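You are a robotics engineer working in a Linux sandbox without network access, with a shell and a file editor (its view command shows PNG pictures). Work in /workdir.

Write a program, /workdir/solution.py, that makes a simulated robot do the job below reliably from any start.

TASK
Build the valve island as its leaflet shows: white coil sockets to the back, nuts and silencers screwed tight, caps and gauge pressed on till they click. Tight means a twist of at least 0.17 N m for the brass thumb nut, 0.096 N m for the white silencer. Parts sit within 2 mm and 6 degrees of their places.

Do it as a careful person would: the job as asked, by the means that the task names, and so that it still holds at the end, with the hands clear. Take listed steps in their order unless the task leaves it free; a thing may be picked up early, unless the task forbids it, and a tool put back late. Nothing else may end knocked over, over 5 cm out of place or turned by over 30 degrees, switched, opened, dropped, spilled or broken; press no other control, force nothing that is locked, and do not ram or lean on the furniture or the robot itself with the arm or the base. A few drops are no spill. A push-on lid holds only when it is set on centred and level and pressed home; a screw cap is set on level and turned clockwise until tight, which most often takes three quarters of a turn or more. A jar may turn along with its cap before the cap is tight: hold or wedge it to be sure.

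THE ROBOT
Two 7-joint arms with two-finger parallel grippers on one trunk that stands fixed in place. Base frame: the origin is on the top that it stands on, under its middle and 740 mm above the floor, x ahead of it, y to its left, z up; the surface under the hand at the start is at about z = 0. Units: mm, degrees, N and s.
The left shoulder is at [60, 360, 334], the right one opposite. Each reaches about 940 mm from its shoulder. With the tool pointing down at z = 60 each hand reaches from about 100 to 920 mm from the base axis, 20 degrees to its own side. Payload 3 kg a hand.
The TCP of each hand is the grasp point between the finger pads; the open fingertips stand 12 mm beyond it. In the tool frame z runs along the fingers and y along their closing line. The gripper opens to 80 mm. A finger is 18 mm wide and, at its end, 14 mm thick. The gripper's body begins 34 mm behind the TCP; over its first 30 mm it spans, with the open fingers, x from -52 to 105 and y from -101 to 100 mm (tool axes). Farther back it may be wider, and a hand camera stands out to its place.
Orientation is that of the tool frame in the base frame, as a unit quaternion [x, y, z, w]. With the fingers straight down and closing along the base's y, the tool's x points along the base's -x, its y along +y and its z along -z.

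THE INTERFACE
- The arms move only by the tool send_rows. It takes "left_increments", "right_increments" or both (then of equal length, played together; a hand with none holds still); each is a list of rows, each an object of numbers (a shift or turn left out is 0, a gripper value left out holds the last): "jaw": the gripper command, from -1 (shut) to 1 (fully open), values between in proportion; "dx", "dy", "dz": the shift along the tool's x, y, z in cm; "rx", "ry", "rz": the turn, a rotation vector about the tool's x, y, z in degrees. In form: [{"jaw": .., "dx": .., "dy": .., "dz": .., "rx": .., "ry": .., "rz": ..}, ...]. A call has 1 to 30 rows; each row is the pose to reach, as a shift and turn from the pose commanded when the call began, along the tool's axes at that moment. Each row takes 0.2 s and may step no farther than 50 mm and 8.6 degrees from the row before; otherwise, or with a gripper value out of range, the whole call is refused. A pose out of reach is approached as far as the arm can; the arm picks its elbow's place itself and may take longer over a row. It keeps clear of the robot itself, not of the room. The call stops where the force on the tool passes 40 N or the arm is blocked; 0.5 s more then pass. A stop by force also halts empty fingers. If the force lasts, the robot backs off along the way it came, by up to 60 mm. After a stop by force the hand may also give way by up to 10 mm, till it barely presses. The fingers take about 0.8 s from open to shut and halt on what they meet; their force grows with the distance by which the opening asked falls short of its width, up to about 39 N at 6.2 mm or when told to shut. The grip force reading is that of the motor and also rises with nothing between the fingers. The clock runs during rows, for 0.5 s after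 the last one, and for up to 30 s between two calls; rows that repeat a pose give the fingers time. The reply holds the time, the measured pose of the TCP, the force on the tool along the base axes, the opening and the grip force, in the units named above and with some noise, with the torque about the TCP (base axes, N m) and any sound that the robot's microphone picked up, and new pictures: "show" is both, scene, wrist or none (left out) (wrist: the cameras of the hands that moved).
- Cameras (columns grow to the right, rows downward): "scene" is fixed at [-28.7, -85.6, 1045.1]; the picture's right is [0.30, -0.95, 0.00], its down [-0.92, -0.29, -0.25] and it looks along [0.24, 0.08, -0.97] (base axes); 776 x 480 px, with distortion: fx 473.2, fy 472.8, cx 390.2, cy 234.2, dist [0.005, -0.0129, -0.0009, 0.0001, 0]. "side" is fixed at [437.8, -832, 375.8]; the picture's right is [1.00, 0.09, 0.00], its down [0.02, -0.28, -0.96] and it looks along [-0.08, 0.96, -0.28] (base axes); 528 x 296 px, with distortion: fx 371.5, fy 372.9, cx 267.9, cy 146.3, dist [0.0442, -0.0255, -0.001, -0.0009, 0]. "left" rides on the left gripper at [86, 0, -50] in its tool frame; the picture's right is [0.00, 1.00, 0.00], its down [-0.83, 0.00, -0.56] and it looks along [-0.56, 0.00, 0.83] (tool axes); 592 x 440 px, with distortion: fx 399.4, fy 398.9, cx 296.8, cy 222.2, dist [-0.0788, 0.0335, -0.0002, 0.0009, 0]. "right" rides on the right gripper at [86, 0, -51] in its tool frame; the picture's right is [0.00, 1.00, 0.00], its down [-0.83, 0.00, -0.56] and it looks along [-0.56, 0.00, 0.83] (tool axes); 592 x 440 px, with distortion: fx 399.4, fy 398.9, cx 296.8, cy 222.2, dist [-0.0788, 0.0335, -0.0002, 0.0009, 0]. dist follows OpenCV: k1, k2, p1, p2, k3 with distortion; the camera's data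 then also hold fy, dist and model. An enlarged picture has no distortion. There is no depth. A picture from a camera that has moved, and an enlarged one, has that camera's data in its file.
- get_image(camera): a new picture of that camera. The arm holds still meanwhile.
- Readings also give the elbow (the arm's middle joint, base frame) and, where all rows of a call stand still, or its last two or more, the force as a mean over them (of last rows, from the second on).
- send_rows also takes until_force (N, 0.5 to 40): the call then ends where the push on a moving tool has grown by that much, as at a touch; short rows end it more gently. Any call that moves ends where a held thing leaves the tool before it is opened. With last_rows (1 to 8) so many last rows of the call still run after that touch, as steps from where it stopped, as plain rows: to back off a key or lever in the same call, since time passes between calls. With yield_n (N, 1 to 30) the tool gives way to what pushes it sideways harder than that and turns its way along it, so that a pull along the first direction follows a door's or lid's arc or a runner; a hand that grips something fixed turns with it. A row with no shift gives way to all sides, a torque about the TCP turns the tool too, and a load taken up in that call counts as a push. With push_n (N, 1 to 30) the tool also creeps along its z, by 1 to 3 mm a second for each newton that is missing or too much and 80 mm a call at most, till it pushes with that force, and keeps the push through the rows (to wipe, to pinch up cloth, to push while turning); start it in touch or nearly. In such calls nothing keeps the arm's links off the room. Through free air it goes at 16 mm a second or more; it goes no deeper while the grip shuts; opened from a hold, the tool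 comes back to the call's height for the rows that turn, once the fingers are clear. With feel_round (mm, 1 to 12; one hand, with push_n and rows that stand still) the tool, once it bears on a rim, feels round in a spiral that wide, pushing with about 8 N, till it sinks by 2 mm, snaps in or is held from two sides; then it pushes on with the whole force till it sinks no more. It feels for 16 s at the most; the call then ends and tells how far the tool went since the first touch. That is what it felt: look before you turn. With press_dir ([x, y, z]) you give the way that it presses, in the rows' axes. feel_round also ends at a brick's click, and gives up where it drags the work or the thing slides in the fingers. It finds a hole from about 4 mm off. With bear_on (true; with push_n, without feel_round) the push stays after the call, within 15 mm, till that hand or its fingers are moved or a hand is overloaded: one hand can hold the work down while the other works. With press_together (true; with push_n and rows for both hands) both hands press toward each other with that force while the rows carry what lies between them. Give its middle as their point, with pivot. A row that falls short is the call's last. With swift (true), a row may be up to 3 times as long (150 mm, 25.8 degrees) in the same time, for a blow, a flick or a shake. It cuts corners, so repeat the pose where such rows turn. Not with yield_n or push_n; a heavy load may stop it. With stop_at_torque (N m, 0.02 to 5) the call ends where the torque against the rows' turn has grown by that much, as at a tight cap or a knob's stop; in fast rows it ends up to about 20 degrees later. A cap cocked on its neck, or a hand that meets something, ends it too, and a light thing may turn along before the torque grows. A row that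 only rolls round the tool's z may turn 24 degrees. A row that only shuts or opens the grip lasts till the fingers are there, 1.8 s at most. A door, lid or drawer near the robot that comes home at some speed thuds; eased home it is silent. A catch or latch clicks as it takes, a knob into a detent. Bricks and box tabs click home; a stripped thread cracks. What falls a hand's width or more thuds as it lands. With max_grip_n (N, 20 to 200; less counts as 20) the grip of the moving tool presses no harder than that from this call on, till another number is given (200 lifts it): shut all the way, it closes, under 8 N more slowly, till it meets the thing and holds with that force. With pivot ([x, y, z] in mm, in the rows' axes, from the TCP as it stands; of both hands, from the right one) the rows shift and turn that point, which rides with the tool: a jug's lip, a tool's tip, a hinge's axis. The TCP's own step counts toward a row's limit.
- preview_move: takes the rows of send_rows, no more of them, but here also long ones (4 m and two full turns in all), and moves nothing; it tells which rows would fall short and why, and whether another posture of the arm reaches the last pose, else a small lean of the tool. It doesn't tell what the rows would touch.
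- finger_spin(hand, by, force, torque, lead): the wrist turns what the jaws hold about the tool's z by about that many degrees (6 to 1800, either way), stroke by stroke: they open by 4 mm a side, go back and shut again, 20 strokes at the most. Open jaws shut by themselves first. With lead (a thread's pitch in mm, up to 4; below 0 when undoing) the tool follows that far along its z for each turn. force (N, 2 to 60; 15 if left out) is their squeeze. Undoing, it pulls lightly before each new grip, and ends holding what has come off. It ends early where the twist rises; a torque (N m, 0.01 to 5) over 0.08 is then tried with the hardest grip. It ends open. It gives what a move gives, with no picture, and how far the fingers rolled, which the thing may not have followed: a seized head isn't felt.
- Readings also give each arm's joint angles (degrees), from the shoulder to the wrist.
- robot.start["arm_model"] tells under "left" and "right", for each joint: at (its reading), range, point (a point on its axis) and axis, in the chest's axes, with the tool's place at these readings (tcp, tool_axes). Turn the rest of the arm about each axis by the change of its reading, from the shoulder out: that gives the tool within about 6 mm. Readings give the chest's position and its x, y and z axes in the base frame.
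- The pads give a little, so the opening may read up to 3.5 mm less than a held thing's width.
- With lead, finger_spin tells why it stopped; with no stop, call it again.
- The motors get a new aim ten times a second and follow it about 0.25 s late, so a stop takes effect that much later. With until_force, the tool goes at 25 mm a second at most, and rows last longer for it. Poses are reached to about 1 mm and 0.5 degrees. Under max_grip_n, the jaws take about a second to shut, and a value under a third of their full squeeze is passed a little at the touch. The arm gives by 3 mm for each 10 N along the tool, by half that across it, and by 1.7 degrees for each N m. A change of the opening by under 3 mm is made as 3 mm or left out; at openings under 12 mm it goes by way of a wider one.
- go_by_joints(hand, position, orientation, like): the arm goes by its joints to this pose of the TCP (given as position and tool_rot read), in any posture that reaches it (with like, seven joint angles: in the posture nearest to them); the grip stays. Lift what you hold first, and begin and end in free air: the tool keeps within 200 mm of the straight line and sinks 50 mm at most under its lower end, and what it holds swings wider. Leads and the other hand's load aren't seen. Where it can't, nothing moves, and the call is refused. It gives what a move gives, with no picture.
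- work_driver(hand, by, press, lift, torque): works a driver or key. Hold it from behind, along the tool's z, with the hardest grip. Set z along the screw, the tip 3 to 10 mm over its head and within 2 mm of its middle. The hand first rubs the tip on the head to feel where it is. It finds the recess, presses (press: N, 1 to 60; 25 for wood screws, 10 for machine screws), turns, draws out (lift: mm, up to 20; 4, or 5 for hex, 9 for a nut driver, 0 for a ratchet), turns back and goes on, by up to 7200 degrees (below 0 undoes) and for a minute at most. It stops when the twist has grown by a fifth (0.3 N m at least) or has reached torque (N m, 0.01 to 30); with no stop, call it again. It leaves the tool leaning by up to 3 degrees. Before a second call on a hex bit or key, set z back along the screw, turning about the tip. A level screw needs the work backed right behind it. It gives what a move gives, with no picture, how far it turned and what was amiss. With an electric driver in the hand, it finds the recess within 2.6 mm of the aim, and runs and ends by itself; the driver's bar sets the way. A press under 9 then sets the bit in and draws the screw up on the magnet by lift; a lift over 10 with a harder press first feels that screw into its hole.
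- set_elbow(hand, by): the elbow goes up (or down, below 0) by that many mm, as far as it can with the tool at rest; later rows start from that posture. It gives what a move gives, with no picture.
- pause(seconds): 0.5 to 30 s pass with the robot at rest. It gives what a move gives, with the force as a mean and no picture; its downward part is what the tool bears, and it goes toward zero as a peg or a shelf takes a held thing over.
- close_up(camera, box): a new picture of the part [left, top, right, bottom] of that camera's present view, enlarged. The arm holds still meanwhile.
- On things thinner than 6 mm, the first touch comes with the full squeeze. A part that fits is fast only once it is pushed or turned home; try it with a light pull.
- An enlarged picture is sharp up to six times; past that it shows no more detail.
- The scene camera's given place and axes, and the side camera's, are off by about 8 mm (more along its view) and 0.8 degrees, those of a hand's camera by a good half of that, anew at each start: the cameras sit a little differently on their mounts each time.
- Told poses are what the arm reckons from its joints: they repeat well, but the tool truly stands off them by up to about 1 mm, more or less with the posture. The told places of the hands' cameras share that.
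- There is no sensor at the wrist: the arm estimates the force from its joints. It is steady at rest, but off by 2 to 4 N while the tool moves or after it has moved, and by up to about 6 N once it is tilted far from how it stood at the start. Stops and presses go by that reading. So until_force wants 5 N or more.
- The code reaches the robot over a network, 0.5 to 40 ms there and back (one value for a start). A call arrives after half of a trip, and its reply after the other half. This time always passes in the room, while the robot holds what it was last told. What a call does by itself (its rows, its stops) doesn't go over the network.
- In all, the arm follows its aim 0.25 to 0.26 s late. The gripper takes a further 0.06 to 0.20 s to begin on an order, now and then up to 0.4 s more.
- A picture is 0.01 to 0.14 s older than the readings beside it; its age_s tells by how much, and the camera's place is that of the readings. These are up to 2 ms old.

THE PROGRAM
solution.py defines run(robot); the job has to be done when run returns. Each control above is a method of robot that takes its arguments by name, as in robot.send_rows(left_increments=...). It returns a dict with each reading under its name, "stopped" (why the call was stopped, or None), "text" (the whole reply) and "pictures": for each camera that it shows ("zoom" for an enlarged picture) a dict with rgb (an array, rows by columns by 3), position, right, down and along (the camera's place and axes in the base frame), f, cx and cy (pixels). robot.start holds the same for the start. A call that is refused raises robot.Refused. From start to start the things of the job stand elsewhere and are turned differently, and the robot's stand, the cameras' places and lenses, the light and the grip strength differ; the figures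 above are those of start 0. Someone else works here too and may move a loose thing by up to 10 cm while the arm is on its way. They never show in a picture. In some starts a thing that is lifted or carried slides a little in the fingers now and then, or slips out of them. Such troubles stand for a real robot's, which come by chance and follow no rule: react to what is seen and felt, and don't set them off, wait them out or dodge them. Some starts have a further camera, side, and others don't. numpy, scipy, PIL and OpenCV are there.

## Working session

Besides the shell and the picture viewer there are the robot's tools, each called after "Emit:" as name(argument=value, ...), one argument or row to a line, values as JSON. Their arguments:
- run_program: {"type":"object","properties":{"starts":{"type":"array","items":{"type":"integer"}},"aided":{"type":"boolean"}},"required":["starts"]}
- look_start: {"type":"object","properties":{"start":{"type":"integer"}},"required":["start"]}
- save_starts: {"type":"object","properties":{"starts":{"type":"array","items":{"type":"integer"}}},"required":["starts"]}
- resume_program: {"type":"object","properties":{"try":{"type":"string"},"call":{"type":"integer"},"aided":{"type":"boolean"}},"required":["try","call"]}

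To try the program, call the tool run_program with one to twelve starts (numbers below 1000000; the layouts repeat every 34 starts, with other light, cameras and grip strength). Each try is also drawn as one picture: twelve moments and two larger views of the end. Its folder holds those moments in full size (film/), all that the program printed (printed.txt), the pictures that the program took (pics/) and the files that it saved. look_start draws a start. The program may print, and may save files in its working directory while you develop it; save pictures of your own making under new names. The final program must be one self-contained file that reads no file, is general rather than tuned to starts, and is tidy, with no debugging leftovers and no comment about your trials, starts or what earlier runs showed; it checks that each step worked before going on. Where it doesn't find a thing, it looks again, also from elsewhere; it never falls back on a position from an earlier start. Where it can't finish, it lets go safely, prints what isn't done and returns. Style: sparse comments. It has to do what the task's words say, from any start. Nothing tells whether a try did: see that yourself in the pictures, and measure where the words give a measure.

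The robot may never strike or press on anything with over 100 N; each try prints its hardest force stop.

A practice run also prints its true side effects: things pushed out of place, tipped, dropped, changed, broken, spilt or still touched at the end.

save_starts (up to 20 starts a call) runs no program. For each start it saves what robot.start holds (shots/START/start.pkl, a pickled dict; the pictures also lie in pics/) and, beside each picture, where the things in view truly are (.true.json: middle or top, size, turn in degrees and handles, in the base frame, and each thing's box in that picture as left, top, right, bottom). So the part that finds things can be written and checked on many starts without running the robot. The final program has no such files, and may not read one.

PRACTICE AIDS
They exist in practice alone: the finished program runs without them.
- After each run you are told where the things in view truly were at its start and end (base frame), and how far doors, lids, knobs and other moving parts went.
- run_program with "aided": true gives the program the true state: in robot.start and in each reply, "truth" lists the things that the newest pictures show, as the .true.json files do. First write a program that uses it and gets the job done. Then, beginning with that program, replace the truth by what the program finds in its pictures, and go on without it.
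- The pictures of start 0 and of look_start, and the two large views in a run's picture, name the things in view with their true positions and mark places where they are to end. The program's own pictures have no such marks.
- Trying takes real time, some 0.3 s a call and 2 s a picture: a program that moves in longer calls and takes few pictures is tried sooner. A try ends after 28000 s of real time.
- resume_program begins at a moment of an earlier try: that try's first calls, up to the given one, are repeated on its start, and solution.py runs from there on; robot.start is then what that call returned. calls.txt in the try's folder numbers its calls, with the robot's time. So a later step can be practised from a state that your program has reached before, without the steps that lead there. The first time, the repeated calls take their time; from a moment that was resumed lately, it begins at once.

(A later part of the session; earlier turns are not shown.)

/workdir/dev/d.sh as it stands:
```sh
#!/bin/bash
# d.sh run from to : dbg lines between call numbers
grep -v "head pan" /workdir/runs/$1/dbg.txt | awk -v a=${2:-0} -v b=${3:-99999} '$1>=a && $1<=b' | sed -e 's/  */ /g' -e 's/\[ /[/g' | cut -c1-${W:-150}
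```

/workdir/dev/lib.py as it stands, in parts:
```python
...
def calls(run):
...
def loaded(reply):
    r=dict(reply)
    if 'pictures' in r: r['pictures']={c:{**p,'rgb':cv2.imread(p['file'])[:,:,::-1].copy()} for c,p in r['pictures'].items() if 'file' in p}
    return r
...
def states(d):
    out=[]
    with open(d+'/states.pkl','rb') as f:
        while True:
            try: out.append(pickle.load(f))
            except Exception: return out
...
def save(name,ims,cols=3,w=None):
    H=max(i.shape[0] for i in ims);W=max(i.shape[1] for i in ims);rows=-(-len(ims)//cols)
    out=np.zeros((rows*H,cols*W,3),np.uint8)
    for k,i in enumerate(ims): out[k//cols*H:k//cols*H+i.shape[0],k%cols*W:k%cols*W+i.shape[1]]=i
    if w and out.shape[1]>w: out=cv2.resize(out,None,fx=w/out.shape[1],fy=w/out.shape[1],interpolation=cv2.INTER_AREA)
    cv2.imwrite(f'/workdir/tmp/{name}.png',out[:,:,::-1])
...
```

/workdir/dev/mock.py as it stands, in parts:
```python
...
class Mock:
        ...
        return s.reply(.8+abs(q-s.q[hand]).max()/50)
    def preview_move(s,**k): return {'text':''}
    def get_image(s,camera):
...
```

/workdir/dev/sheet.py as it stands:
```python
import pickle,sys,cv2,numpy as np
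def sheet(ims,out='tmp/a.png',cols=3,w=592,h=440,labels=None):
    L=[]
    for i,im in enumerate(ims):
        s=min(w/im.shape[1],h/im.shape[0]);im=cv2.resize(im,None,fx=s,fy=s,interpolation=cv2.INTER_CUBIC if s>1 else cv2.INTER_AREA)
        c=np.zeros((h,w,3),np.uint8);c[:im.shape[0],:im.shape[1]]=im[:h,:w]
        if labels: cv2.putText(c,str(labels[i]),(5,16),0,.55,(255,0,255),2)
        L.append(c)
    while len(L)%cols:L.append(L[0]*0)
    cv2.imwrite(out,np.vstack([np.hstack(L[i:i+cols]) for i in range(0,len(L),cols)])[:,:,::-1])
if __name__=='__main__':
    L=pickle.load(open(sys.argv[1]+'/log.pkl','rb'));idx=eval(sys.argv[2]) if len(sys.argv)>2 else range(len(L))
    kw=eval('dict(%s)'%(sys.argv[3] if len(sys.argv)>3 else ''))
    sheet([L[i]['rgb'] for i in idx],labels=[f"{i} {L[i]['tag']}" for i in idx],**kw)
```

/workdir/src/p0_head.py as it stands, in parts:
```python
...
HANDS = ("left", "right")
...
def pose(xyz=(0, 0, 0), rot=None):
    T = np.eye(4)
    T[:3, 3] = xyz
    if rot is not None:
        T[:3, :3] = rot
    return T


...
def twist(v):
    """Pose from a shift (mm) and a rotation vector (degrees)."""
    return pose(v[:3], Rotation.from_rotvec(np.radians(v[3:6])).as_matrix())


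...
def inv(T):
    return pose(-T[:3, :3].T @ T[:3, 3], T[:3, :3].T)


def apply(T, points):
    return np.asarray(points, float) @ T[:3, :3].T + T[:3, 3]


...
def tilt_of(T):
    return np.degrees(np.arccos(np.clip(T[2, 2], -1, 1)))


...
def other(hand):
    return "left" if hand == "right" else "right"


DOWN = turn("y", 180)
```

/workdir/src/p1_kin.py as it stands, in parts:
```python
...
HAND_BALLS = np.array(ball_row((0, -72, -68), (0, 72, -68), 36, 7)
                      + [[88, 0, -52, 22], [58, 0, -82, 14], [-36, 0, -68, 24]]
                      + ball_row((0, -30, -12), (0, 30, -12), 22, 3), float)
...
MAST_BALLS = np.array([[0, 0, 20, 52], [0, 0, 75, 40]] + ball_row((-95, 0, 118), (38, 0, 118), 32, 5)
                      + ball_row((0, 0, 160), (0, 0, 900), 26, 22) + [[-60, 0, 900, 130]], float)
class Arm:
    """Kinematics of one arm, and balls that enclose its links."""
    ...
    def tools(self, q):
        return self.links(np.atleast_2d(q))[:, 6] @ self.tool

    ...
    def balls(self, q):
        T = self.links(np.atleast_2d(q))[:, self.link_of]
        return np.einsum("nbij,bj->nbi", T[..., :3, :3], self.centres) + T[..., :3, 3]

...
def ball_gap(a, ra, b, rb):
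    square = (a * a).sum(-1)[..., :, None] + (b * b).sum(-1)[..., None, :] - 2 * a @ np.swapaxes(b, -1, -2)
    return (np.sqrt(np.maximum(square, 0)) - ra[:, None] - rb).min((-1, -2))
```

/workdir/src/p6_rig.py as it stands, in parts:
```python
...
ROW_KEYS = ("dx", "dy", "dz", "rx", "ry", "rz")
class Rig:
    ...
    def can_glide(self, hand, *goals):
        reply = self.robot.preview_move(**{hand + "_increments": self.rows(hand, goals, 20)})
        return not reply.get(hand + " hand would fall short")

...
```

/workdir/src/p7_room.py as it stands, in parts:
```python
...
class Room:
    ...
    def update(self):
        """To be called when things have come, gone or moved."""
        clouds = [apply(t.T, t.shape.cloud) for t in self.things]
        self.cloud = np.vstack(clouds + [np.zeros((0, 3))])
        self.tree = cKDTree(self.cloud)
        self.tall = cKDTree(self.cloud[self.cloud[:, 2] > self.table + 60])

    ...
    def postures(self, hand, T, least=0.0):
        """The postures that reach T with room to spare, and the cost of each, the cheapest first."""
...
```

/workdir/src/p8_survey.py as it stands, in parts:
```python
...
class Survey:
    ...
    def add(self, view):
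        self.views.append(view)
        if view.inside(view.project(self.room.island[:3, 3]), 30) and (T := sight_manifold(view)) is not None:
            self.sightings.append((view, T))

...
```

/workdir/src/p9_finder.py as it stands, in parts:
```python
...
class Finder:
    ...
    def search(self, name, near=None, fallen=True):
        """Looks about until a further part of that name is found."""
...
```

View /workdir/runs/009_start6/film.png

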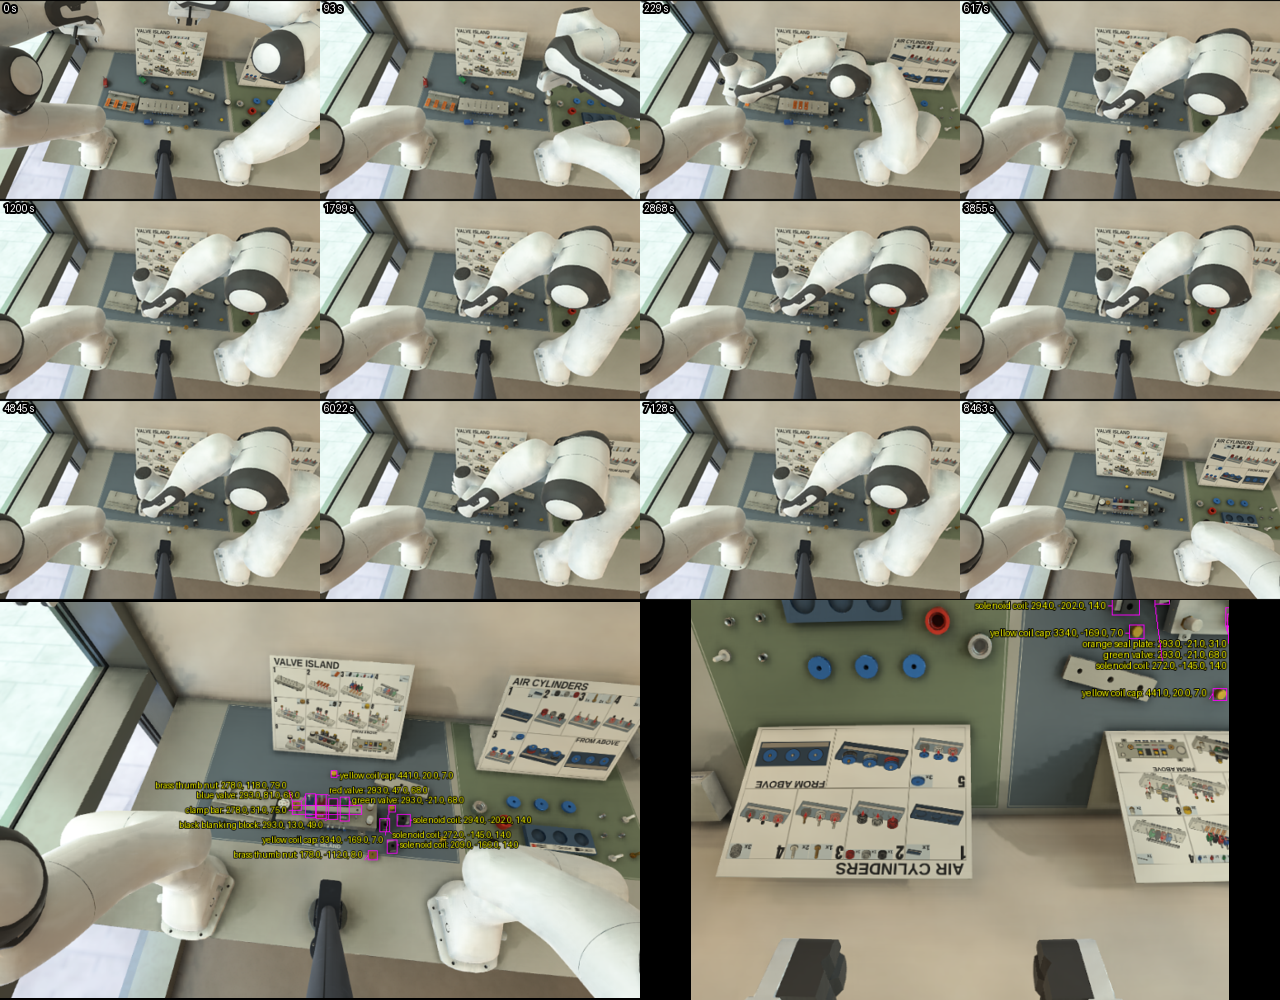

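```bash
cd /workdir/dev; cat > t22.py <<'E'
from lib import *
import collections
for s in (1,2,4,6,17,27,9):
    C=calls(f'009_start{s}')
    print(s,[(i,r['heard']) for i,(n,a,r,dt) in enumerate(C) if r.get('heard')][:14])
    print('   ',collections.Counter((a['by'],(r.get('stopped') or '')[:70]) for n,a,r,dt in C if n=='finger_spin'))
ims=[]
for s,ns in ((6,(254,268,300,330,630)),):
    C=calls(f'009_start{s}')
    for n in ns:
        n=min([i for i,c in enumerate(C) if c[0]=='get_image'],key=lambda i:abs(i-n))
        ims.append(list(loaded(C[n][2])['pictures'].values())[0]['rgb'])
    n=[i for i,c in enumerate(C) if c[0]=='get_image'][-1];ims.append(list(loaded(C[n][2])['pictures'].values())[0]['rgb'])
save('a',ims,3,1500)
E
timeout 300 python3 t22.py | cut -c1-420
```

```text
1 [(216, 'thud'), (1416, 'snap')]
    Counter({(540, 'the arm has no room for the strokes'): 85, (540, 'the twist at the wrist rose to the torque asked for'): 45, (60, ''): 35, (540, ''): 13, (60, 'the twist at the wrist rose to the torque asked for'): 4})
2 [(1361, 'snap')]
    Counter({(540, 'the jaws are shut, and hold nothing'): 55, (540, 'the twist at the wrist rose to the torque asked for'): 26, (540, ''): 25, (60, ''): 17, (60, 'the twist at the wrist rose to the torque asked for'): 2, (540, 'the force on the tool changed by as much as was asked; the commanded p'): 1})
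4 [(975, 'snap')]
    Counter({(60, 'the jaws are shut, and hold nothing'): 143, (60, ''): 18, (60, 'the twist at the wrist rose to the torque asked for'): 2})
6 [(887, 'snap')]
    Counter({(540, ''): 133, (60, ''): 34, (540, 'the twist at the wrist rose to the torque asked for'): 21, (60, 'the twist at the wrist rose to the torque asked for'): 4})
17 [(243, 'thud'), (1376, 'snap')]
    Counter({(540, 'the jaws are shut, and hold nothing'): 228, (540, ''): 66, (540, 'the twist at the wrist rose to the torque asked for'): 65, (60, ''): 32, (60, 'the twist at the wrist rose to the torque asked for'): 11, (540, 'the grip shut on nothing'): 3, (540, 'the force on the tool changed by as much as was asked; the commanded p'): 1, (540, 'the force on the tool passed its limit at 44 N (the readings are fr
27 [(1356, 'thud'), (1950, 'snap')]
    Counter({(540, 'the jaws are shut, and hold nothing'): 149, (540, ''): 118, (540, 'the twist at the wrist rose to the torque asked for'): 30, (60, ''): 17, (60, 'the twist at the wrist rose to the torque asked for'): 2, (540, 'the force on the tool changed by as much as was asked; the commanded p'): 1})
9 [(2816, 'snap')]
    Counter({(540, 'the jaws are shut, and hold nothing'): 998, (540, 'the twist at the wrist rose to the torque asked for'): 45, (540, ''): 36, (60, ''): 31, (540, 'the force on the tool passed its limit at 40 N (the readings are from '): 11, (60, 'the twist at the wrist rose to the torque asked for'): 4})
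```

View /workdir/tmp/a.png

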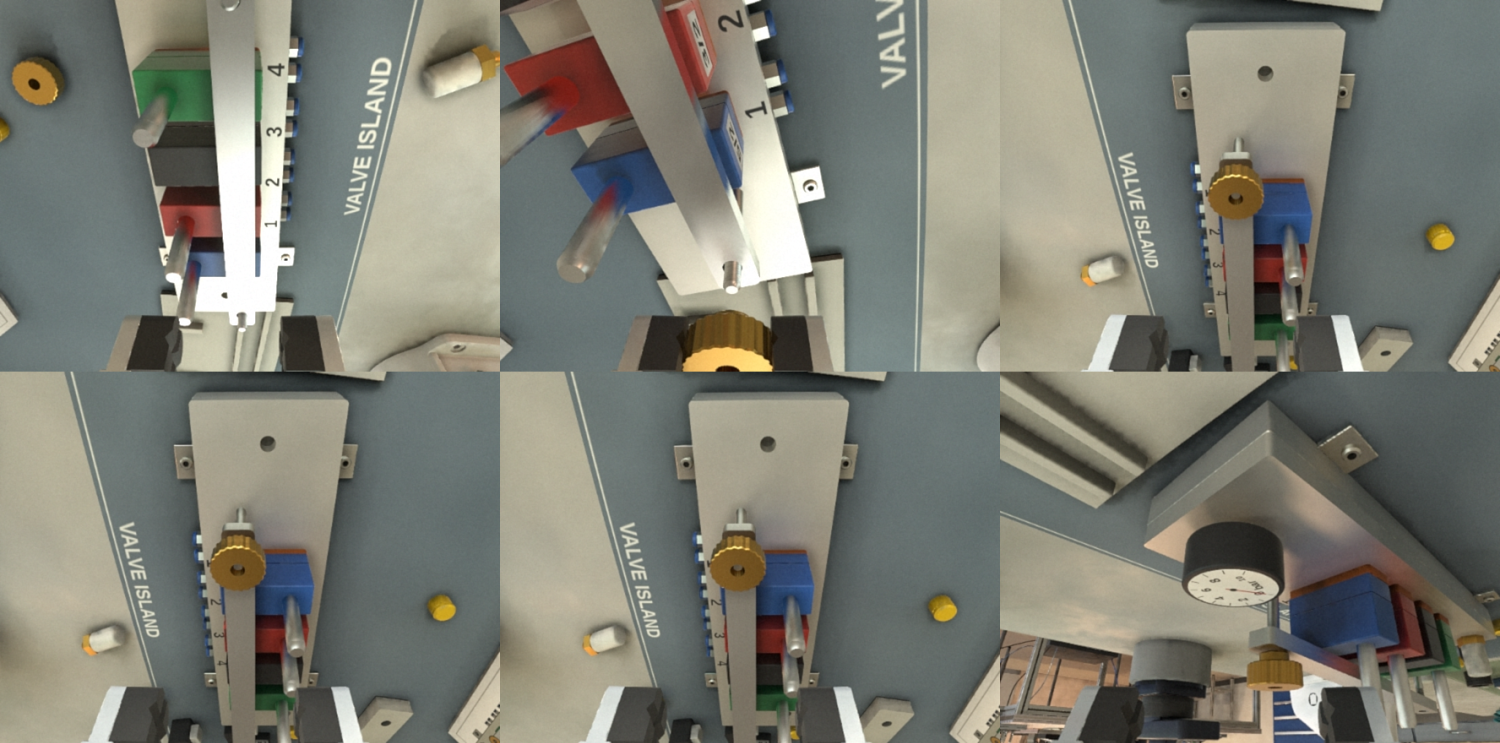

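```bash
cd /workdir/dev; cat > t23.py <<'E'
from lib import *
def show(s,a0,a1):
    C=calls(f'009_start{s}');I=states(f'/workdir/runs/009_start{s}')[-1]['island'];print('start',s)
    for i,(n,a,r,dt) in enumerate(C):
        if n=='finger_spin' and a0<=i<=a1:
            h=a['hand'];print(i,apply(inv(I),r[h+'_position']).round(1),'op',r[h+'_opening'],r.get('fingers rolled'),r.get('strokes'),'tz',r[h+'_wrist_torque'][2],(r['stopped'] or '')[:28],round(dt),'s')
show(6,330,470);show(1,0,450)
E
timeout 300 python3 t23.py | cut -c1-120 | awk 'NR<=45 || /start/{print; if(/start 1/)c=1; next} c&&c++<32'; W=130 ./d.sh 009_start1 | grep -v "finger_spin\|drift" | awk '/STEP green/{f=1} f' | head -40
```

```text
start 6
333 [-88.3 -14.2  60.3] op 37.9 540.0 5 tz 0.09  49 s
335 [-87.9 -15.2  60.7] op 37.9 540.0 6 tz 0.02  48 s
337 [-88.9 -15.   60. ] op 37.2 366.0 5 tz 0.06 the twist at the wrist rose  34 s
339 [-88.2 -15.2  58.6] op 37.5 540.0 7 tz 0.09  51 s
341 [-87.8 -15.4  59.1] op 37.5 540.0 6 tz 0.14  48 s
343 [-88.8 -16.1  59.3] op 37.5 540.0 6 tz 0.15  53 s
345 [-89.  -15.7  58.8] op 37.5 540.0 5 tz 0.06  45 s
347 [-88.1 -15.2  59.4] op 37.5 540.0 5 tz 0.07  46 s
349 [-87.8 -14.8  59.3] op 37.5 540.0 6 tz -0.03  47 s
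351 [-88.2 -14.8  58.3] op 36.5 540.0 6 tz 0.06  46 s
363 [-87.3 -14.7  60.5] op 37.1 540.0 5 tz 0.02  45 s
365 [-88.7 -15.1  60.1] op 38.1 540.0 5 tz 0.13  40 s
367 [-89.1 -15.2  59. ] op 37.4 365.0 5 tz 0.11 the twist at the wrist rose  39 s
369 [-87.8 -15.3  58.5] op 36.5 540.0 6 tz 0.09  50 s
371 [-88.1 -15.8  60.1] op 37.7 540.0 5 tz 0.17  41 s
373 [-87.9 -15.1  59.1] op 37.7 540.0 5 tz 0.21  42 s
375 [-88.  -15.5  58.4] op 37.7 540.0 5 tz 0.14  43 s
377 [-88.3 -15.6  59.1] op 37.7 540.0 5 tz 0.11  44 s
379 [-88.9 -15.4  59.3] op 37.7 540.0 5 tz 0.24  43 s
381 [-88.2 -15.3  58.7] op 37.7 540.0 5 tz 0.0  45 s
393 [-89.7 -14.1  58.6] op 37.9 46.0 2 tz 0.07 the twist at the wrist rose  12 s
395 [-88.4 -15.4  59.3] op 37.5 540.0 4 tz 0.22  36 s
397 [-88.6 -15.2  58.3] op 37.5 540.0 5 tz 0.06  41 s
399 [-88.6 -15.1  58.5] op 37.2 530.0 8 tz 0.22  65 s
401 [-88.6 -15.4  58.4] op 38.4 540.0 5 tz 0.16  39 s
403 [-88.5 -15.3  59.2] op 38.4 540.0 5 tz 0.05  40 s
405 [-88.3 -15.5  58.4] op 38.4 540.0 5 tz 0.23  40 s
407 [-88.6 -15.   58.8] op 38.4 540.0 5 tz 0.13  40 s
409 [-88.7 -15.   58.9] op 38.4 430.0 6 tz 0.07 the twist at the wrist rose  52 s
411 [-89.1 -14.7  58.4] op 37.5 540.0 7 tz 0.09  55 s
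413 [-88.7 -15.1  58.7] op 37.5 540.0 6 tz 0.19  81 s
425 [-88.3 -15.2  59.5] op 38.1 540.0 5 tz 0.08  65 s
427 [-88.8 -15.3  58.8] op 37.2 185.0 4 tz 0.15 the twist at the wrist rose  39 s
429 [-88.7 -14.9  58.5] op 36.5 272.0 5 tz 0.19 the twist at the wrist rose  50 s
431 [-88.6 -15.2  58.3] op 36.5 540.0 6 tz 0.21  68 s
433 [-88.5 -15.1  58.9] op 37.5 540.0 6 tz 0.24  72 s
435 [-88.3 -15.4  58.5] op 37.5 540.0 6 tz 0.11  70 s
437 [-87.7 -15.2  59.1] op 37.5 540.0 5 tz 0.04  70 s
439 [-88.5 -15.6  58.5] op 37.5 540.0 6 tz 0.05  78 s
441 [-88.6 -15.1  58.5] op 36.5 540.0 6 tz 0.11  62 s
443 [-88.6 -15.5  60.1] op 37.4 394.0 9 tz 0.27 the twist at the wrist rose  89 s
445 [-88.5 -15.2  59.3] op 37.5 540.0 4 tz 0.33  43 s
447 [-89.1 -15.2  58.5] op 37.5 540.0 4 tz 0.16  52 s
459 [-87.8 -15.2  59.8] op 37.9 540.0 5 tz 0.06  48 s
start 1
333 [-88.4 -14.7  62. ] op 37.4 540.0 5 tz 0.01  33 s
335 [-88.6 -14.5  60.2] op 37.4 540.0 5 tz 0.2  38 s
337 [-87.8 -14.   58.2] op 37.4 540.0 6 tz 0.15  147 s
339 [-88.6 -14.6  59.2] op 38.5 436.0 8 tz -0.04  266 s
341 [-88.4 -15.   59. ] op 37.4 540.0 7 tz 0.09  62 s
343 [-88.9 -14.6  59.3] op 37.4 540.0 4 tz -0.08  55 s
345 [-88.4 -14.9  59.4] op 37.4 246.0 4 tz 0.25 the twist at the wrist rose  54 s
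347 [-88.6 -14.7  59.3] op 36.6 28.0 2 tz 0.01 the twist at the wrist rose  20 s
349 [-88.2 -14.6  59.3] op 37.4 212.0 4 tz 0.05 the twist at the wrist rose  43 s
351 [-88.4 -14.4  59. ] op 37.0 36.0 2 tz 0.1 the twist at the wrist rose  14 s
353 [-89.2 -13.9  60. ] op 37.4 53.0 2 tz 0.24 the twist at the wrist rose  18 s
355 [-88.6 -15.4  59.9] op 36.6 36.0 2 tz 0.12 the twist at the wrist rose  14 s
357 [-88.6 -14.9  60.2] op 37.4 46.0 2 tz -0.06 the twist at the wrist rose  15 s
359 [-88.8 -15.   60.1] op 36.6 30.0 2 tz 0.17 the twist at the wrist rose  15 s
361 [-88.3 -14.6  59.5] op 37.4 62.0 3 tz -0.17 the twist at the wrist rose  25 s
363 [-88.6 -14.5  59.1] op 37.4 30.0 2 tz 0.01 the twist at the wrist rose  15 s
365 [-88.9 -14.5  59. ] op 37.4 142.0 4 tz -0.08 the twist at the wrist rose  38 s
367 [-89.  -14.1  58.7] op 36.6 30.0 2 tz -0.07 the twist at the wrist rose  17 s
369 [-88.1 -15.5  59.6] op 37.4 46.0 2 tz -0.1 the twist at the wrist rose  21 s
371 [-88.5 -14.7  59.3] op 37.4 53.0 2 tz -0.06 the twist at the wrist rose  17 s
373 [-88.1 -15.4  59.2] op 36.6 36.0 2 tz -0.11 the twist at the wrist rose  18 s
375 [-88.8 -14.2  59.4] op 37.7 52.0 2 tz 0.02 the twist at the wrist rose  16 s
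377 [-88.5 -14.9  59.4] op 37.7 47.0 2 tz 0.1 the twist at the wrist rose  15 s
379 [-88.4 -14.6  59.4] op 37.7 56.0 2 tz 0.1 the twist at the wrist rose  19 s
381 [-88.5 -14.5  59.1] op 37.4 46.0 2 tz 0.01 the twist at the wrist rose  19 s
383 [-88.6 -14.8  58.9] op 36.6 36.0 2 tz 0.06 the twist at the wrist rose  19 s
385 [-88.4 -14.6  58.5] op 37.4 69.0 3 tz 0.0 the twist at the wrist rose  28 s
387 [-87.6 -15.9  58.7] op 36.3 37.0 2 tz 0.02 the twist at the wrist rose  19 s
389 [-88.7 -14.4  59.1] op 37.4 56.0 2 tz -0.03 the twist at the wrist rose  23 s
391 [-87.7 -15.5  59.1] op 37.4 50.0 2 tz 0.08 the twist at the wrist rose  21 s
393 [-88.8 -14.5  59.1] op 37.4 37.0 2 tz -0.1 the twist at the wrist rose  20 s
274 STEP green valve t 463.2
274 plan right at [132. 64. 34.] tilt 0 slant 0 0 w 9 23 lift 0.0 0.0 cost 10.68 to manifold 
282 confirm [-0.14 -0.43 0.5 ] 0.57
291 in_hand [-1.41 0.16 1.07 0.81 0.05 1.67] 0.77 op [22.6, 8.5]
293 peck -0.86
296 verify [-0.33 -0.76 -0.79 -0.55 0.5 0.16] 0.58
296 STEP bar t 505.8
296 plan right at [404. 273. 18.] tilt 0 slant 0 0 w 16 30 lift 0.0 0.0 cost 6.98 to manifold 
302 confirm [1.57 0.09 0.54] 0.97
311 in_hand [1.09 -0.07 -0.22 -0.02 -0.03 -0.04] 0.78 op [22.6, 15.5]
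313 stop 4.84
313 peck 5.84
314 > send_rows {'stopped': 'stopped in row 3 (right hand): it sank and bears again, or is held fro', 'the right tool went since t
314 # send_rows [7.47 -15.2 50.03] op 15.5 stopped in row 3 (right hand): it sank and bears again, or i 
317 verify [-0.08 0.27 0.32 -0.06 0.33 -0.14] 0.96
317 STEP nut t 542.0
317 plan right at [427. 48. 7.] tilt 0 slant 0 0 w 24.5 38.5 lift 0.0 0.0 cost 3.5 to manifold 
322 confirm [0.28 0.06 -3.1 ] 0.7
330 in_hand [-0.35 0.01 -0.13 -0.04 0.3 -0.01] 0.79 op [22.6, 23.3]
332 stop 6.42
332 peck 6.42
418 TROUBLE the nut does not get tight
420 plan right at [277. 118. 80.] tilt 0 slant 0 0 w 24.5 38.5 lift 0.0 0.0 cost 1.83 to manifold INPLACE
426 confirm [2.88 -1.16 -9.6 ] 0.76
447 TROUBLE the nut is not home
447 plan right at [278. 118. 77.] tilt 1 slant 0 1 w 24.5 38.5 lift 0.0 0.0 cost 2.75 to manifold 
455 confirm [-0.27 0.44 -3.59] 0.67
458 > send_rows {'stopped': 'stopped in row 4 (right hand): the force on the tool passed its limit ', 'stops so far': '1, the hard
459 > go_by_joints {'stopped': 'stopped (right hand): the held thing left the tool; the commanded pose', 'stops so far': '1, the h
459 TROUBLE the arm did not arrive (stopped (right hand): the held thing left the tool; the commanded pose is now the measured one
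459 TROUBLE the nut slipped out of the fingers
460 > send_rows {'stops so far': '1, the hardest at 40 N'}
460 search nut [275.4 119.63 111.43]
461 > go_by_joints {'stops so far': '1, the hardest at 40 N'}
462 > send_rows {'stops so far': '1, the hardest at 40 N'}
463 inspect [275. 120. 15.] None
464 > go_by_joints {'stops so far': '1, the hardest at 40 N'}
465 > go_by_joints {'stops so far': '1, the hardest at 40 N'}
466 changes
467 > go_by_joints {'stops so far': '1, the hardest at 40 N'}
```

```bash
cd /workdir
cd dev; cat ../src/p1_kin.py; cat > t24.py <<'E'
from lib import *
import collections,re
cnt=collections.Counter()
for d in sorted(glob.glob('/workdir/runs/009_*')):
    C=calls(d.split('/')[-1])
    for i,(n,a,r,dt) in enumerate(C):
        if n=='preview_move':
            for k,v in r.items():
                if 'fall short' in k and v: cnt[re.sub(r'[-\d.]+','#',str(v))[:330]]+=1
for k,v in cnt.most_common(8): print(v,k)
E
timeout 300 python3 t24.py
```

```text
# ---------------------------------------------------------------- arm model

def axis_rotations(axis, degrees):
    a = np.radians(degrees)[..., None, None]
    K = np.cross(np.eye(3), axis)
    return np.eye(3) + np.sin(a) * K + (1 - np.cos(a)) * (K @ K)


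def angle_about(axis, u, v):
    """The turn about axis that takes u towards v."""
    along = (u @ axis) * (v @ axis)
    return np.degrees(np.arctan2(np.cross(u, v) @ axis, (u * v).sum(-1) - along))


def two_turns(a, b, u, v, branch):
    """Turns about a and b (at right angles) with Ra Rb u = v."""
    ca, cb = v @ a, u @ b
    rest = (u * u).sum(-1) - ca ** 2 - cb ** 2
    side = branch * np.sqrt(np.maximum(rest, 0))
    mid = ca[:, None] * a + cb[:, None] * b + side[:, None] * np.cross(a, b)
    return angle_about(a, mid, v), angle_about(b, u, mid), rest > 0


def ball_row(a, b, radius, count):
    return [[*p, radius] for p in np.linspace(a, b, count)]


# Balls round the hand, in tool axes: body, camera, bracket, back plate, fingers.
HAND_BALLS = np.array(ball_row((0, -72, -68), (0, 72, -68), 36, 7)
                      + [[88, 0, -52, 22], [58, 0, -82, 14], [-36, 0, -68, 24]]
                      + ball_row((0, -30, -12), (0, 30, -12), 22, 3), float)
# The camera mast with its bracket, in the base frame.
MAST_BALLS = np.array([[0, 0, 20, 52], [0, 0, 75, 40]] + ball_row((-95, 0, 118), (38, 0, 118), 32, 5)
                      + ball_row((0, 0, 160), (0, 0, 900), 26, 22) + [[-60, 0, 900, 130]], float)


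class Arm:
    """Kinematics of one arm, and balls that enclose its links."""

    def __init__(self, model, chest):
        self.limits, self.errors = np.array(model["range"], float), np.zeros(10)
        self.axes = unit(np.array(model["axis"], float) @ chest[:3, :3].T)
        self.points = apply(chest, model["point"])
        self.tool = chest @ pose(model["tcp"], Rotation.from_matrix(np.array(model["tool_axes"]).T).as_matrix())
        # Restate the model with every joint at zero.
        links = self.links(-np.array(model["at"], float)[None])[0]
        self.axes = np.array([T[:3, :3] @ a for T, a in zip(links, self.axes)])
        self.points = np.array([apply(T, p) for T, p in zip(links, self.points)])
        self.tool = links[6] @ self.tool
        p, a = self.points, self.axes
        self.shoulder, self.wrist = p[1], p[5]
        fore = p[5] - unit(a[4]) * ((p[5] - p[3]) @ a[4])
        along = unit(p[5] - fore)
        on_tool = lambda *xyz: apply(self.tool, xyz)
        balls = [
            ball_row(p[1] - 190 * UP, p[1], 62, 4) + ball_row(p[1] - 65 * a[1], p[1] + 65 * a[1], 62, 2),
            ball_row(p[1] + 60 * UP, p[2] - 60 * UP, 60, 4),
            ball_row(p[3] - 50 * a[3], p[3] + 50 * a[3], 60, 3) + [[*p[2], 55]],
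            ball_row(fore + 40 * along, fore + 170 * along, 58, 3),
            ball_row(fore + 220 * along - 40 * a[5], p[5] - 75 * a[5], 42, 4) + [[*p[5], 52]],
            ball_row(on_tool(0, 0, -245), on_tool(0, 0, -195), 48, 2),
            ball_row(on_tool(0, 0, -165), on_tool(0, 0, -125), 46, 2) + [[*on_tool(0, -66, -128), 30],
                                                                        [*on_tool(0, 66, -128), 30]]
            + [[*on_tool(*b[:3]), b[3]] for b in HAND_BALLS]]
        self.link_of = np.array([i for i, row in enumerate(balls) for _ in row])
        balls = np.array([b for row in balls for b in row])
        self.centres, self.radii = balls[:, :3], balls[:, 3]
        foot = p[1] * (1, 1, 0)
        self.foot = np.array(ball_row(foot + (0, 0, 20), foot + (0, 0, 100), 72, 3)
                             + ball_row(foot + (-50, 0, 40), foot + (-95, 0, 30), 85, 2))

    def links(self, q):
        out, T = np.empty((len(q), 7, 4, 4)), np.eye(4)
        for i in range(7):
            step = np.tile(np.eye(4), (len(q), 1, 1))
            step[:, :3, :3] = axis_rotations(self.axes[i], q[:, i])
            step[:, :3, 3] = self.points[i] - step[:, :3, :3] @ self.points[i]
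            out[:, i] = T = T @ step
        return out

    def tools(self, q):
        return self.links(np.atleast_2d(q))[:, 6] @ self.tool

    def bias(self, q):
        """What takes a told pose to the true one, given the errors learnt for the joints and the arm's place."""
        told, true = self.tools([q, q + self.errors[:7]])
        return shift(*self.errors[7:]) @ true @ inv(told)

    def balls(self, q):
        T = self.links(np.atleast_2d(q))[:, self.link_of]
        return np.einsum("nbij,bj->nbi", T[..., :3, :3], self.centres) + T[..., :3, 3]

    def postures(self, T, step=4.0, margin=3.0):
        """All joint solutions for a tool pose, one family member per step of the last joint."""
        a, p = self.axes, self.points
        q7 = np.arange(self.limits[6, 0] + margin, self.limits[6, 1] - margin, step)
        R7 = axis_rotations(a[6], q7)
        whole = T @ inv(self.tool)
        seen = np.einsum("nij,j->ni", R7, apply(inv(whole), self.shoulder) - p[6]) + p[6] - self.wrist
        upper, lower = self.shoulder - p[3], self.wrist - p[3]
        lu, ll = np.linalg.norm(upper), np.linalg.norm(lower)
        cos = (lu ** 2 + ll ** 2 - (seen ** 2).sum(1)) / (2 * lu * ll)
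        q4 = (angle_about(a[3], lower, upper) - np.degrees(np.arccos(np.clip(cos, -1, 1)))) % 360
        R4 = axis_rotations(a[3], q4)
        wanted = np.einsum("nji,j->ni", R4, upper) - lower
        found = []
        for wrist_branch in (1, -1):
            q5, q6, ok = two_turns(a[4], a[5], seen, wanted, wrist_branch)
            rest = R4 @ axis_rotations(a[4], q5) @ axis_rotations(a[5], q6) @ R7
            R123 = whole[:3, :3] @ rest.transpose(0, 2, 1)
            for shoulder_branch in (1, -1):
                q1, q2, _ = two_turns(a[0], a[1], np.tile(a[2], (len(q7), 1)), R123 @ a[2], shoulder_branch)
                R3 = (axis_rotations(a[0], q1) @ axis_rotations(a[1], q2)).transpose(0, 2, 1) @ R123
                q3 = angle_about(a[2], a[1], R3 @ a[1])
                found.append(np.c_[q1, q2, q3, q4, q5, q6, q7][ok & (abs(cos) < 1)])
        q = np.vstack(found)
        return q[self.slack(q) > margin]

    def slack(self, q):
        return np.minimum(q - self.limits[:, 0], self.limits[:, 1] - q).min(-1)

    def own_gap(self, q, balls=None):
        """Least distance of the moving links to the arm's own foot and first links, and to the mast."""
        balls = self.balls(q) if balls is None else balls
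        far, near = self.link_of >= 4, self.link_of <= 1
        gap = ball_gap(balls[:, far], self.radii[far], balls[:, near], self.radii[near])
        gap = np.minimum(gap, ball_gap(balls[:, far], self.radii[far], self.foot[:, :3], self.foot[:, 3]))
        hand, fore = np.arange(len(far)) >= len(far) - len(HAND_BALLS), (self.link_of == 3) | (self.link_of == 4)
        gap = np.minimum(gap, ball_gap(balls[:, hand], self.radii[hand], balls[:, fore], self.radii[fore]) + 10)
        out = self.link_of >= 2
        return np.minimum(gap, ball_gap(balls[:, out], self.radii[out], MAST_BALLS[:, :3], MAST_BALLS[:, 3]))


def ball_gap(a, ra, b, rb):
    square = (a * a).sum(-1)[..., :, None] + (b * b).sum(-1)[..., None, :] - 2 * a @ np.swapaxes(b, -1, -2)
    return (np.sqrt(np.maximum(square, 0)) - ra[:, None] - rb).min((-1, -2))
44 row #, #, #, #, #, # (row #: the arm would meet the robot's body; short by # mm and # degrees; no clear posture reaches the last pose from here; it does with the tool turned by [#, #, #] degrees about the base axes)
17 row #, #, # (row #: the arm would meet the robot's body; short by # mm and # degrees; no clear posture reaches the last pose from here; it does with the tool turned by [#, #, #] degrees about the base axes)
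8 row #, #, #, # (row #: the arm would meet the robot's body; short by # mm and # degrees; no clear posture reaches the last pose from here; it does with the tool turned by [#, #, #] degrees about the base axes)
5 row #, #, #, #, #, #, #, #, #, #, # (row #: joint #, # at its end (# is at the shoulder); short by # mm and # degrees; another posture of the arm reaches the last pose)
5 row #, #, #, #, #, #, # (row #: the arm would meet the robot's body; short by # mm and # degrees; no clear posture reaches the last pose from here)
3 row # (row #: the arm would meet the other arm; short by # mm and # degrees; no clear posture reaches the last pose from here; it does with the tool turned by [#, #, #] degrees about the base axes)
3 row #, #, #, #, #, #, #, #, #, # (row #: joint #, # at its end (# is at the shoulder); short by # mm and # degrees; another posture of the arm reaches the last pose)
2 row #, #, # (row #: the arm would meet the other arm; short by # mm and # degrees; no clear posture reaches the last pose from here; it does with the tool turned by [#, #, #] degrees about the base axes)
```

```bash
cd /workdir/dev; cat > t25.py <<'E'
from lib import *
import collections,re
rows=[]
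for d in sorted(glob.glob('/workdir/runs/00[6-9]_*')):
    run=d.split('/')[-1]
    try: C=calls(run)
    except Exception: continue
    if not C: continue
    st=dict(C[0][2]);ch=pose(st['chest position'],np.array(st['chest axes']).T);A={h:Arm(st['arm_model'][h],ch) for h in HANDS}
    for i,(n,a,r,dt) in enumerate(C):
        told=lambda h:pose(st[h+'_position'],Rotation.from_quat(st[h+'_tool_rot']).as_matrix())
        if n=='preview_move' and 'refused' not in r:
            h=[h for h in HANDS if h+'_increments' in a][0];R=a[h+'_increments']
            Ts=[told(h)@twist(np.array([x.get(k,0) for k in ROW_KEYS])*(10,10,10,1,1,1)) for x in R]
            rows.append(dict(run=run,i=i,kind='pre',h=h,Ts=Ts,q0=np.array(st[h+'_joint angles']),qo=np.array(st[other(h)+'_joint angles']),msg=r.get(h+' hand would fall short'),op=st[h+'_opening']))
        if n=='go_by_joints':
            h=a['hand'];rows.append(dict(run=run,i=i,kind='go',h=h,Ts=[pose(a['position'],Rotation.from_quat(a['orientation']).as_matrix())],like=np.array(a['like']),q0=np.array(st[h+'_joint angles']),qo=np.array(st[other(h)+'_joint angles']),msg=r.get('refused'),q1=np.array(r.get(h+'_joint angles',np.zeros(7))),op=st[h+'_opening']))
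        if n=='send_rows' and 'refused' not in r:
            for h in HANDS:
                if h+'_increments' in a: rows.append(dict(run=run,i=i,kind='at',h=h,q1=np.array(r[h+'_joint angles']),qo=np.array(r[other(h)+'_joint angles']),msg=r.get('stopped'),op=r[h+'_opening']))
        if 'refused' not in r and n!='preview_move': st.update({k:v for k,v in r.items() if k!='pictures'})
    pickle.dump(A,open(f'/workdir/tmp/arms_{run}.pkl','wb'))
pickle.dump(rows,open('/workdir/tmp/moves.pkl','wb'));print(len(rows))
def gaps(A,h,q,qo):
    arm=A[h];b=arm.balls(q)[0];r=arm.radii;L=arm.link_of.copy();L[-len(HAND_BALLS):]=7;o=A[other(h)]
    G={'L0':(b[L==0],r[L==0]),'L1':(b[L==1],r[L==1]),'foot':(arm.foot[:,:3],arm.foot[:,3]),'mast':(MAST_BALLS[:,:3],MAST_BALLS[:,3]),'oth':(o.balls(qo)[0],o.radii),'ofoot':(o.foot[:,:3],o.foot[:,3])}
    out=[]
    for l in (2,3,4,5,6,7):
        for k,(c,rr) in G.items():
            if l<4 and k in('L0','L1','foot'): continue
            out.append((round(float(ball_gap(b[L==l],r[L==l],c,rr))),l,k))
    return sorted(out)[:3]
seen=set()
for x in rows:
    if x['kind']=='pre' and x['msg'] and x['run'][:3]=='009':
        A=pickle.load(open(f"/workdir/tmp/arms_{x['run']}.pkl",'rb'));m=str(x['msg']);k=int(re.search(r'\(row (\d+)',m).group(1));T=x['Ts'][k-1]
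        key=(x['run'],x['h'],tuple((T[:2,3]/15).round()))
        if key in seen: continue
        seen.add(key);q=A[x['h']].postures(T,2.,0.)
        q=q[np.argmin(np.linalg.norm(q-x['q0'],axis=1))] if len(q) else x['q0']
        print(x['run'][9:],x['i'],x['h'][0],T[:3,3].round(),'sl',round(tilt_of(T@DOWN)),q.round().astype(int),k,'/',len(x['Ts']),re.search(r': (.*?);',m).group(1)[-18:],gaps(A,x['h'],q,x['qo']))
E
timeout 500 python3 t25.py | cut -c1-230
```

```text
11718
0 200 r [189. 306.  88.] sl 10 [ 42  49  40  99 -31  41 -49] 5 / 7 t the robot's body [(32, 7, 'oth'), (36, 7, 'ofoot'), (48, 5, 'oth')]
0 314 r [238. 399. 175.] sl 0 [ 46  76  73  54 -68  84 -83] 1 / 3 meet the other arm [(64, 7, 'oth'), (74, 6, 'oth'), (76, 4, 'oth')]
0 400 l [241. 400.  90.] sl 5 [ 54  -4 -61 167 164 -10   9] 3 / 7 t the robot's body [(-3, 5, 'L0'), (31, 6, 'L0'), (58, 7, 'foot')]
0 426 l [240. 389. 108.] sl 5 [ -60   -1   38  164 -164  -20   53] 2 / 7 t the robot's body [(20, 7, 'L0'), (29, 7, 'foot'), (33, 6, 'L0')]
0 569 l [240. 382. 108.] sl 10 [ 37  -1 -19 167 149 -20 -43] 2 / 7 t the robot's body [(15, 7, 'L0'), (24, 7, 'foot'), (25, 6, 'L0')]
0 602 r [453.  45. 200.] sl 33 [   2   11   45  136   51   15 -123] 3 / 17 s at the shoulder) [(171, 4, 'L1'), (202, 4, 'L0'), (213, 2, 'mast')]
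1 150 r [243. 364. 154.] sl 2 [  66   49   14   73  -14   61 -101] 7 / 9 meet the other arm [(47, 2, 'mast'), (49, 4, 'oth'), (60, 7, 'oth')]
1 157 l [232. 401.  97.] sl 0 [ -96   -5   76  165 -164  -16  -21] 3 / 7 t the robot's body [(2, 5, 'L0'), (25, 6, 'L0'), (56, 7, 'L0')]
1 164 r [231. 400. 153.] sl 0 [  61   60   29   58  -27   69 -107] 28 / 28 meet the other arm [(50, 4, 'oth'), (55, 7, 'oth'), (57, 2, 'mast')]
12 169 r [108. 177.  98.] sl 10 [ 83  21   0 129  19  31  73] 3 / 7 t the robot's body [(17, 3, 'mast'), (35, 7, 'oth'), (38, 7, 'ofoot')]
12 245 r [ 58. 186. 178.] sl 33 [ 26  29  72 132 -82  54 -83] 13 / 18 t the robot's body [(7, 7, 'oth'), (9, 4, 'mast'), (45, 5, 'mast')]
12 254 r [ 88. 173. 228.] sl 21 [ 74   0  13 143  -8  16  -9] 19 / 26 t the robot's body [(8, 4, 'mast'), (32, 7, 'oth'), (40, 5, 'mast')]
12 262 l [-29. 440. 152.] sl 74 [-75  35 -79 160  35 103 -27] 1 / 13 t the robot's body [(26, 7, 'foot'), (28, 7, 'L0'), (76, 6, 'foot')]
12 432 l [ 103. -227.  143.] sl 50 [ 20  42  60 127  36  24  67] 1 / 7 t the robot's body [(27, 7, 'oth'), (46, 7, 'ofoot'), (80, 4, 'oth')]
2 288 l [211. 533.  87.] sl 10 [-115   -4   48  169 -129   -5  -59] 5 / 7 t the robot's body [(20, 5, 'L0'), (50, 4, 'L0'), (59, 6, 'L0')]
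2 887 r [261. 462.  17.] sl 20 [ 61  83  34  43 -37  42  -5] 7 / 7 t the robot's body [(44, 7, 'ofoot'), (49, 6, 'ofoot'), (55, 6, 'oth')]
2 905 l [433.  96. 129.] sl 23 [-75 -23 108 143  70  46 -29] 5 / 14 s at the shoulder) [(91, 2, 'mast'), (143, 3, 'mast'), (208, 4, 'L0')]
2 1028 l [476. 110. 132.] sl 25 [-10  11  38 144  45  23  -9] 4 / 14 s at the shoulder) [(202, 4, 'L1'), (230, 4, 'L0'), (247, 2, 'mast')]
2 1050 l [497. 104. 175.] sl 35 [ 146  -11 -120  141   51   29   -3] 5 / 14 s at the shoulder) [(209, 4, 'L1'), (227, 4, 'L0'), (267, 2, 'mast')]
2 1091 l [484.  85. 136.] sl 17 [-75 -35 107 136  75  47 -51] 3 / 13 s at the shoulder) [(39, 2, 'mast'), (94, 3, 'mast'), (220, 4, 'L1')]
2 1108 l [262. 465.  70.] sl 50 [  89   65  -67  157 -139  -19   73] 4 / 7 t the robot's body [(19, 2, 'mast'), (32, 7, 'foot'), (42, 6, 'L0')]
2 1126 l [461. 115. 123.] sl 15 [-72 -36 104 141  75  48 -49] 3 / 12 s at the shoulder) [(33, 2, 'mast'), (85, 3, 'mast'), (214, 4, 'L1')]
2 1148 l [503.  75. 165.] sl 17 [-72 -33 105 136  72  41 -57] 4 / 14 s at the shoulder) [(46, 2, 'mast'), (91, 3, 'mast'), (221, 4, 'L1')]
2 1166 r [263. 463.  17.] sl 20 [ 63  82  27  42 -29  41  -7] 7 / 7 t the robot's body [(47, 7, 'ofoot'), (49, 2, 'mast'), (52, 6, 'ofoot')]
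2 1184 l [435.  80. 125.] sl 7 [-62 -40 103 141  69  45 -75] 6 / 14 s at the shoulder) [(17, 2, 'mast'), (27, 3, 'mast'), (163, 4, 'mast')]
2 1206 l [545. 356. 411.] sl 51 [ 26 -31 -29 147  44  30 -23] 5 / 11 s at the shoulder) [(193, 4, 'L1'), (221, 4, 'L0'), (273, 2, 'mast')]
2 1220 r [277. 451. 158.] sl 49 [ 70  54  12  77  55   3 107] 26 / 27 meet the other arm [(28, 4, 'oth'), (29, 2, 'mast'), (52, 7, 'oth')]
2 1259 l [518. 103. 209.] sl 39 [ 137   -9 -112  139   58   30   -7] 4 / 14 s at the shoulder) [(214, 4, 'L1'), (230, 4, 'L0'), (259, 2, 'mast')]
27 236 r [196. 405. 234.] sl 0 [ 66  54  27  55 -22  76 -85] 2 / 5 meet the other arm [(26, 7, 'oth'), (36, 2, 'mast'), (37, 6, 'oth')]
27 284 r [ 89. 196. 180.] sl 10 [ 50  15  36 130   0  33 -57] 26 / 26 meet the other arm [(14, 6, 'oth'), (26, 5, 'oth'), (29, 7, 'oth')]
3 238 r [152. 270.  88.] sl 20 [ 51  38  29 113   4  28 -79] 5 / 7 t the robot's body [(34, 7, 'oth'), (35, 7, 'ofoot'), (57, 5, 'oth')]
3 276 l [151. 269. 161.] sl 60 [ 30 -28  61 174  -3  76 -29] 1 / 7 t the robot's body [(28, 7, 'L0'), (35, 7, 'foot'), (40, 4, 'L0')]
7 211 r [131. 260. 144.] sl 20 [ 52  28  30 117  10  30 -77] 2 / 7 t the robot's body [(27, 6, 'oth'), (27, 7, 'oth'), (31, 5, 'oth')]
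7 228 l [175. 378. 129.] sl 90 [-15  25  24 152 -18  97  21] 12 / 12 t the robot's body [(23, 7, 'foot'), (33, 7, 'L0'), (115, 6, 'foot')]
7 272 l [132. 261. 160.] sl 70 [ 44  -4 -22 166  17  86   7] 1 / 7 t the robot's body [(28, 7, 'L0'), (33, 7, 'foot'), (108, 6, 'L0')]
7 285 l [176. 329. 154.] sl 73 [-57  47  79 158 -36 108 -99] 3 / 11 t the robot's body [(38, 7, 'foot'), (43, 7, 'L0'), (87, 4, 'L0')]
7 413 r [229. 315. 108.] sl 20 [  44   71   57   62  -45   90 -147] 2 / 7 t the robot's body [(24, 7, 'oth'), (31, 7, 'ofoot'), (46, 6, 'oth')]
```

```bash
cd /workdir/dev; cat > t26.py <<'E'
from lib import *
import re
rows=pickle.load(open('/workdir/tmp/moves.pkl','rb'));AR={}
def arms_of(run):
    if run not in AR: AR[run]=pickle.load(open(f'/workdir/tmp/arms_{run}.pkl','rb'))
    return AR[run]
S=[];seen=set()
for x in rows:
    A=arms_of(x['run']);h=x['h']
    if x['kind']=='pre':
        m=str(x['msg'] or '');k=int(re.search(r'\(row (\d+)',m).group(1)) if m else None
        if m and 'body' not in m: continue
        if m:
            first=int(re.search(r'row (\d+)',m).group(1));L=[(x['Ts'][first-1],0)]+([(x['Ts'][first-2],1)] if first>1 else [])
        else: L=[(T,1) for T in x['Ts'][::2]]+[(x['Ts'][-1],1)]
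    elif not x['msg']: L=[(A[h].tools(x['q1'])[0],1)]
    else: continue
    for T,ok in L:
        key=(h,ok,tuple((T[:3,3]/6).round()),tuple((T[:3,:3]*8).round().ravel()))
        d=min(np.linalg.norm(T[:2,3]-A[g].shoulder[:2]) for g in HANDS)
        if key in seen or d>300: continue
        seen.add(key);S.append((x['run'],x['i'],h,T,ok,x.get('q0',x.get('q1')),[A[g].shoulder for g in HANDS],x['op']))
pickle.dump(S,open('/workdir/tmp/nearbase.pkl','wb'))
print(len(S),sum(not s[4] for s in S))
for d in sorted(glob.glob('/workdir/runs/009_*')):
    A=arms_of(d.split('/')[-1]);print(d[-3:],A['left'].shoulder,A['right'].shoulder,end=' ')
C=calls('009_start0');print('\npreview dt',np.percentile([c[3] for c in C if c[0]=='preview_move'],[10,50,90,100]))
print([c[2] for c in C if c[0]=='preview_move' and c[2].get('right hand would fall short')][0])
E
timeout 500 python3 t26.py | cut -c1-1200
```

```text
1764 174
rt0 [ 60.  359.9 334.1] [  60.  -360.1  334.1] rt1 [ 60.1 359.8 333.9] [  60.1 -360.2  333.9] t12 [ 59.76 360.02 334.  ] [  60.04 -359.98  334.  ] t16 [ 59.96 359.92 334.1 ] [  60.24 -360.08  334.1 ] t17 [ 59.76 359.82 334.  ] [  60.04 -360.18  334.  ] rt2 [ 59.76 359.92 334.  ] [  60.04 -360.08  334.  ] t27 [ 60.  360.  334.2] [  60.  -360.   334.2] rt3 [ 60.  359.9 334.1] [  60.  -360.1  334.1] rt4 [ 59.86 359.92 334.1 ] [  60.14 -360.08  334.1 ] rt6 [ 59.86 360.02 334.1 ] [  60.14 -359.98  334.1 ] rt7 [ 60.1 359.9 333.9] [  60.1 -360.1  333.9] rt9 [ 59.66 359.92 333.8 ] [  59.94 -360.08  333.8 ] 
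preview dt [0.07 0.15 0.76 1.11]
{'stopped': None, 'text': "right hand would fall short: row 5, 6, 7 (row 5: the arm would meet the robot's body; short by 13.0 mm and 0.0 degrees; no clear posture reaches the last pose from here; it does with the tool turned by [-2.0, 15.0, 2.0] degrees about the base axes)", 'right hand would fall short': "row 5, 6, 7 (row 5: the arm would meet the robot's body; short by 13.0 mm and 0.0 degrees; no clear posture reaches the last pose from here; it does with the tool turned by [-2.0, 15.0, 2.0] degrees about the base axes)", 'pictures': {}}
```

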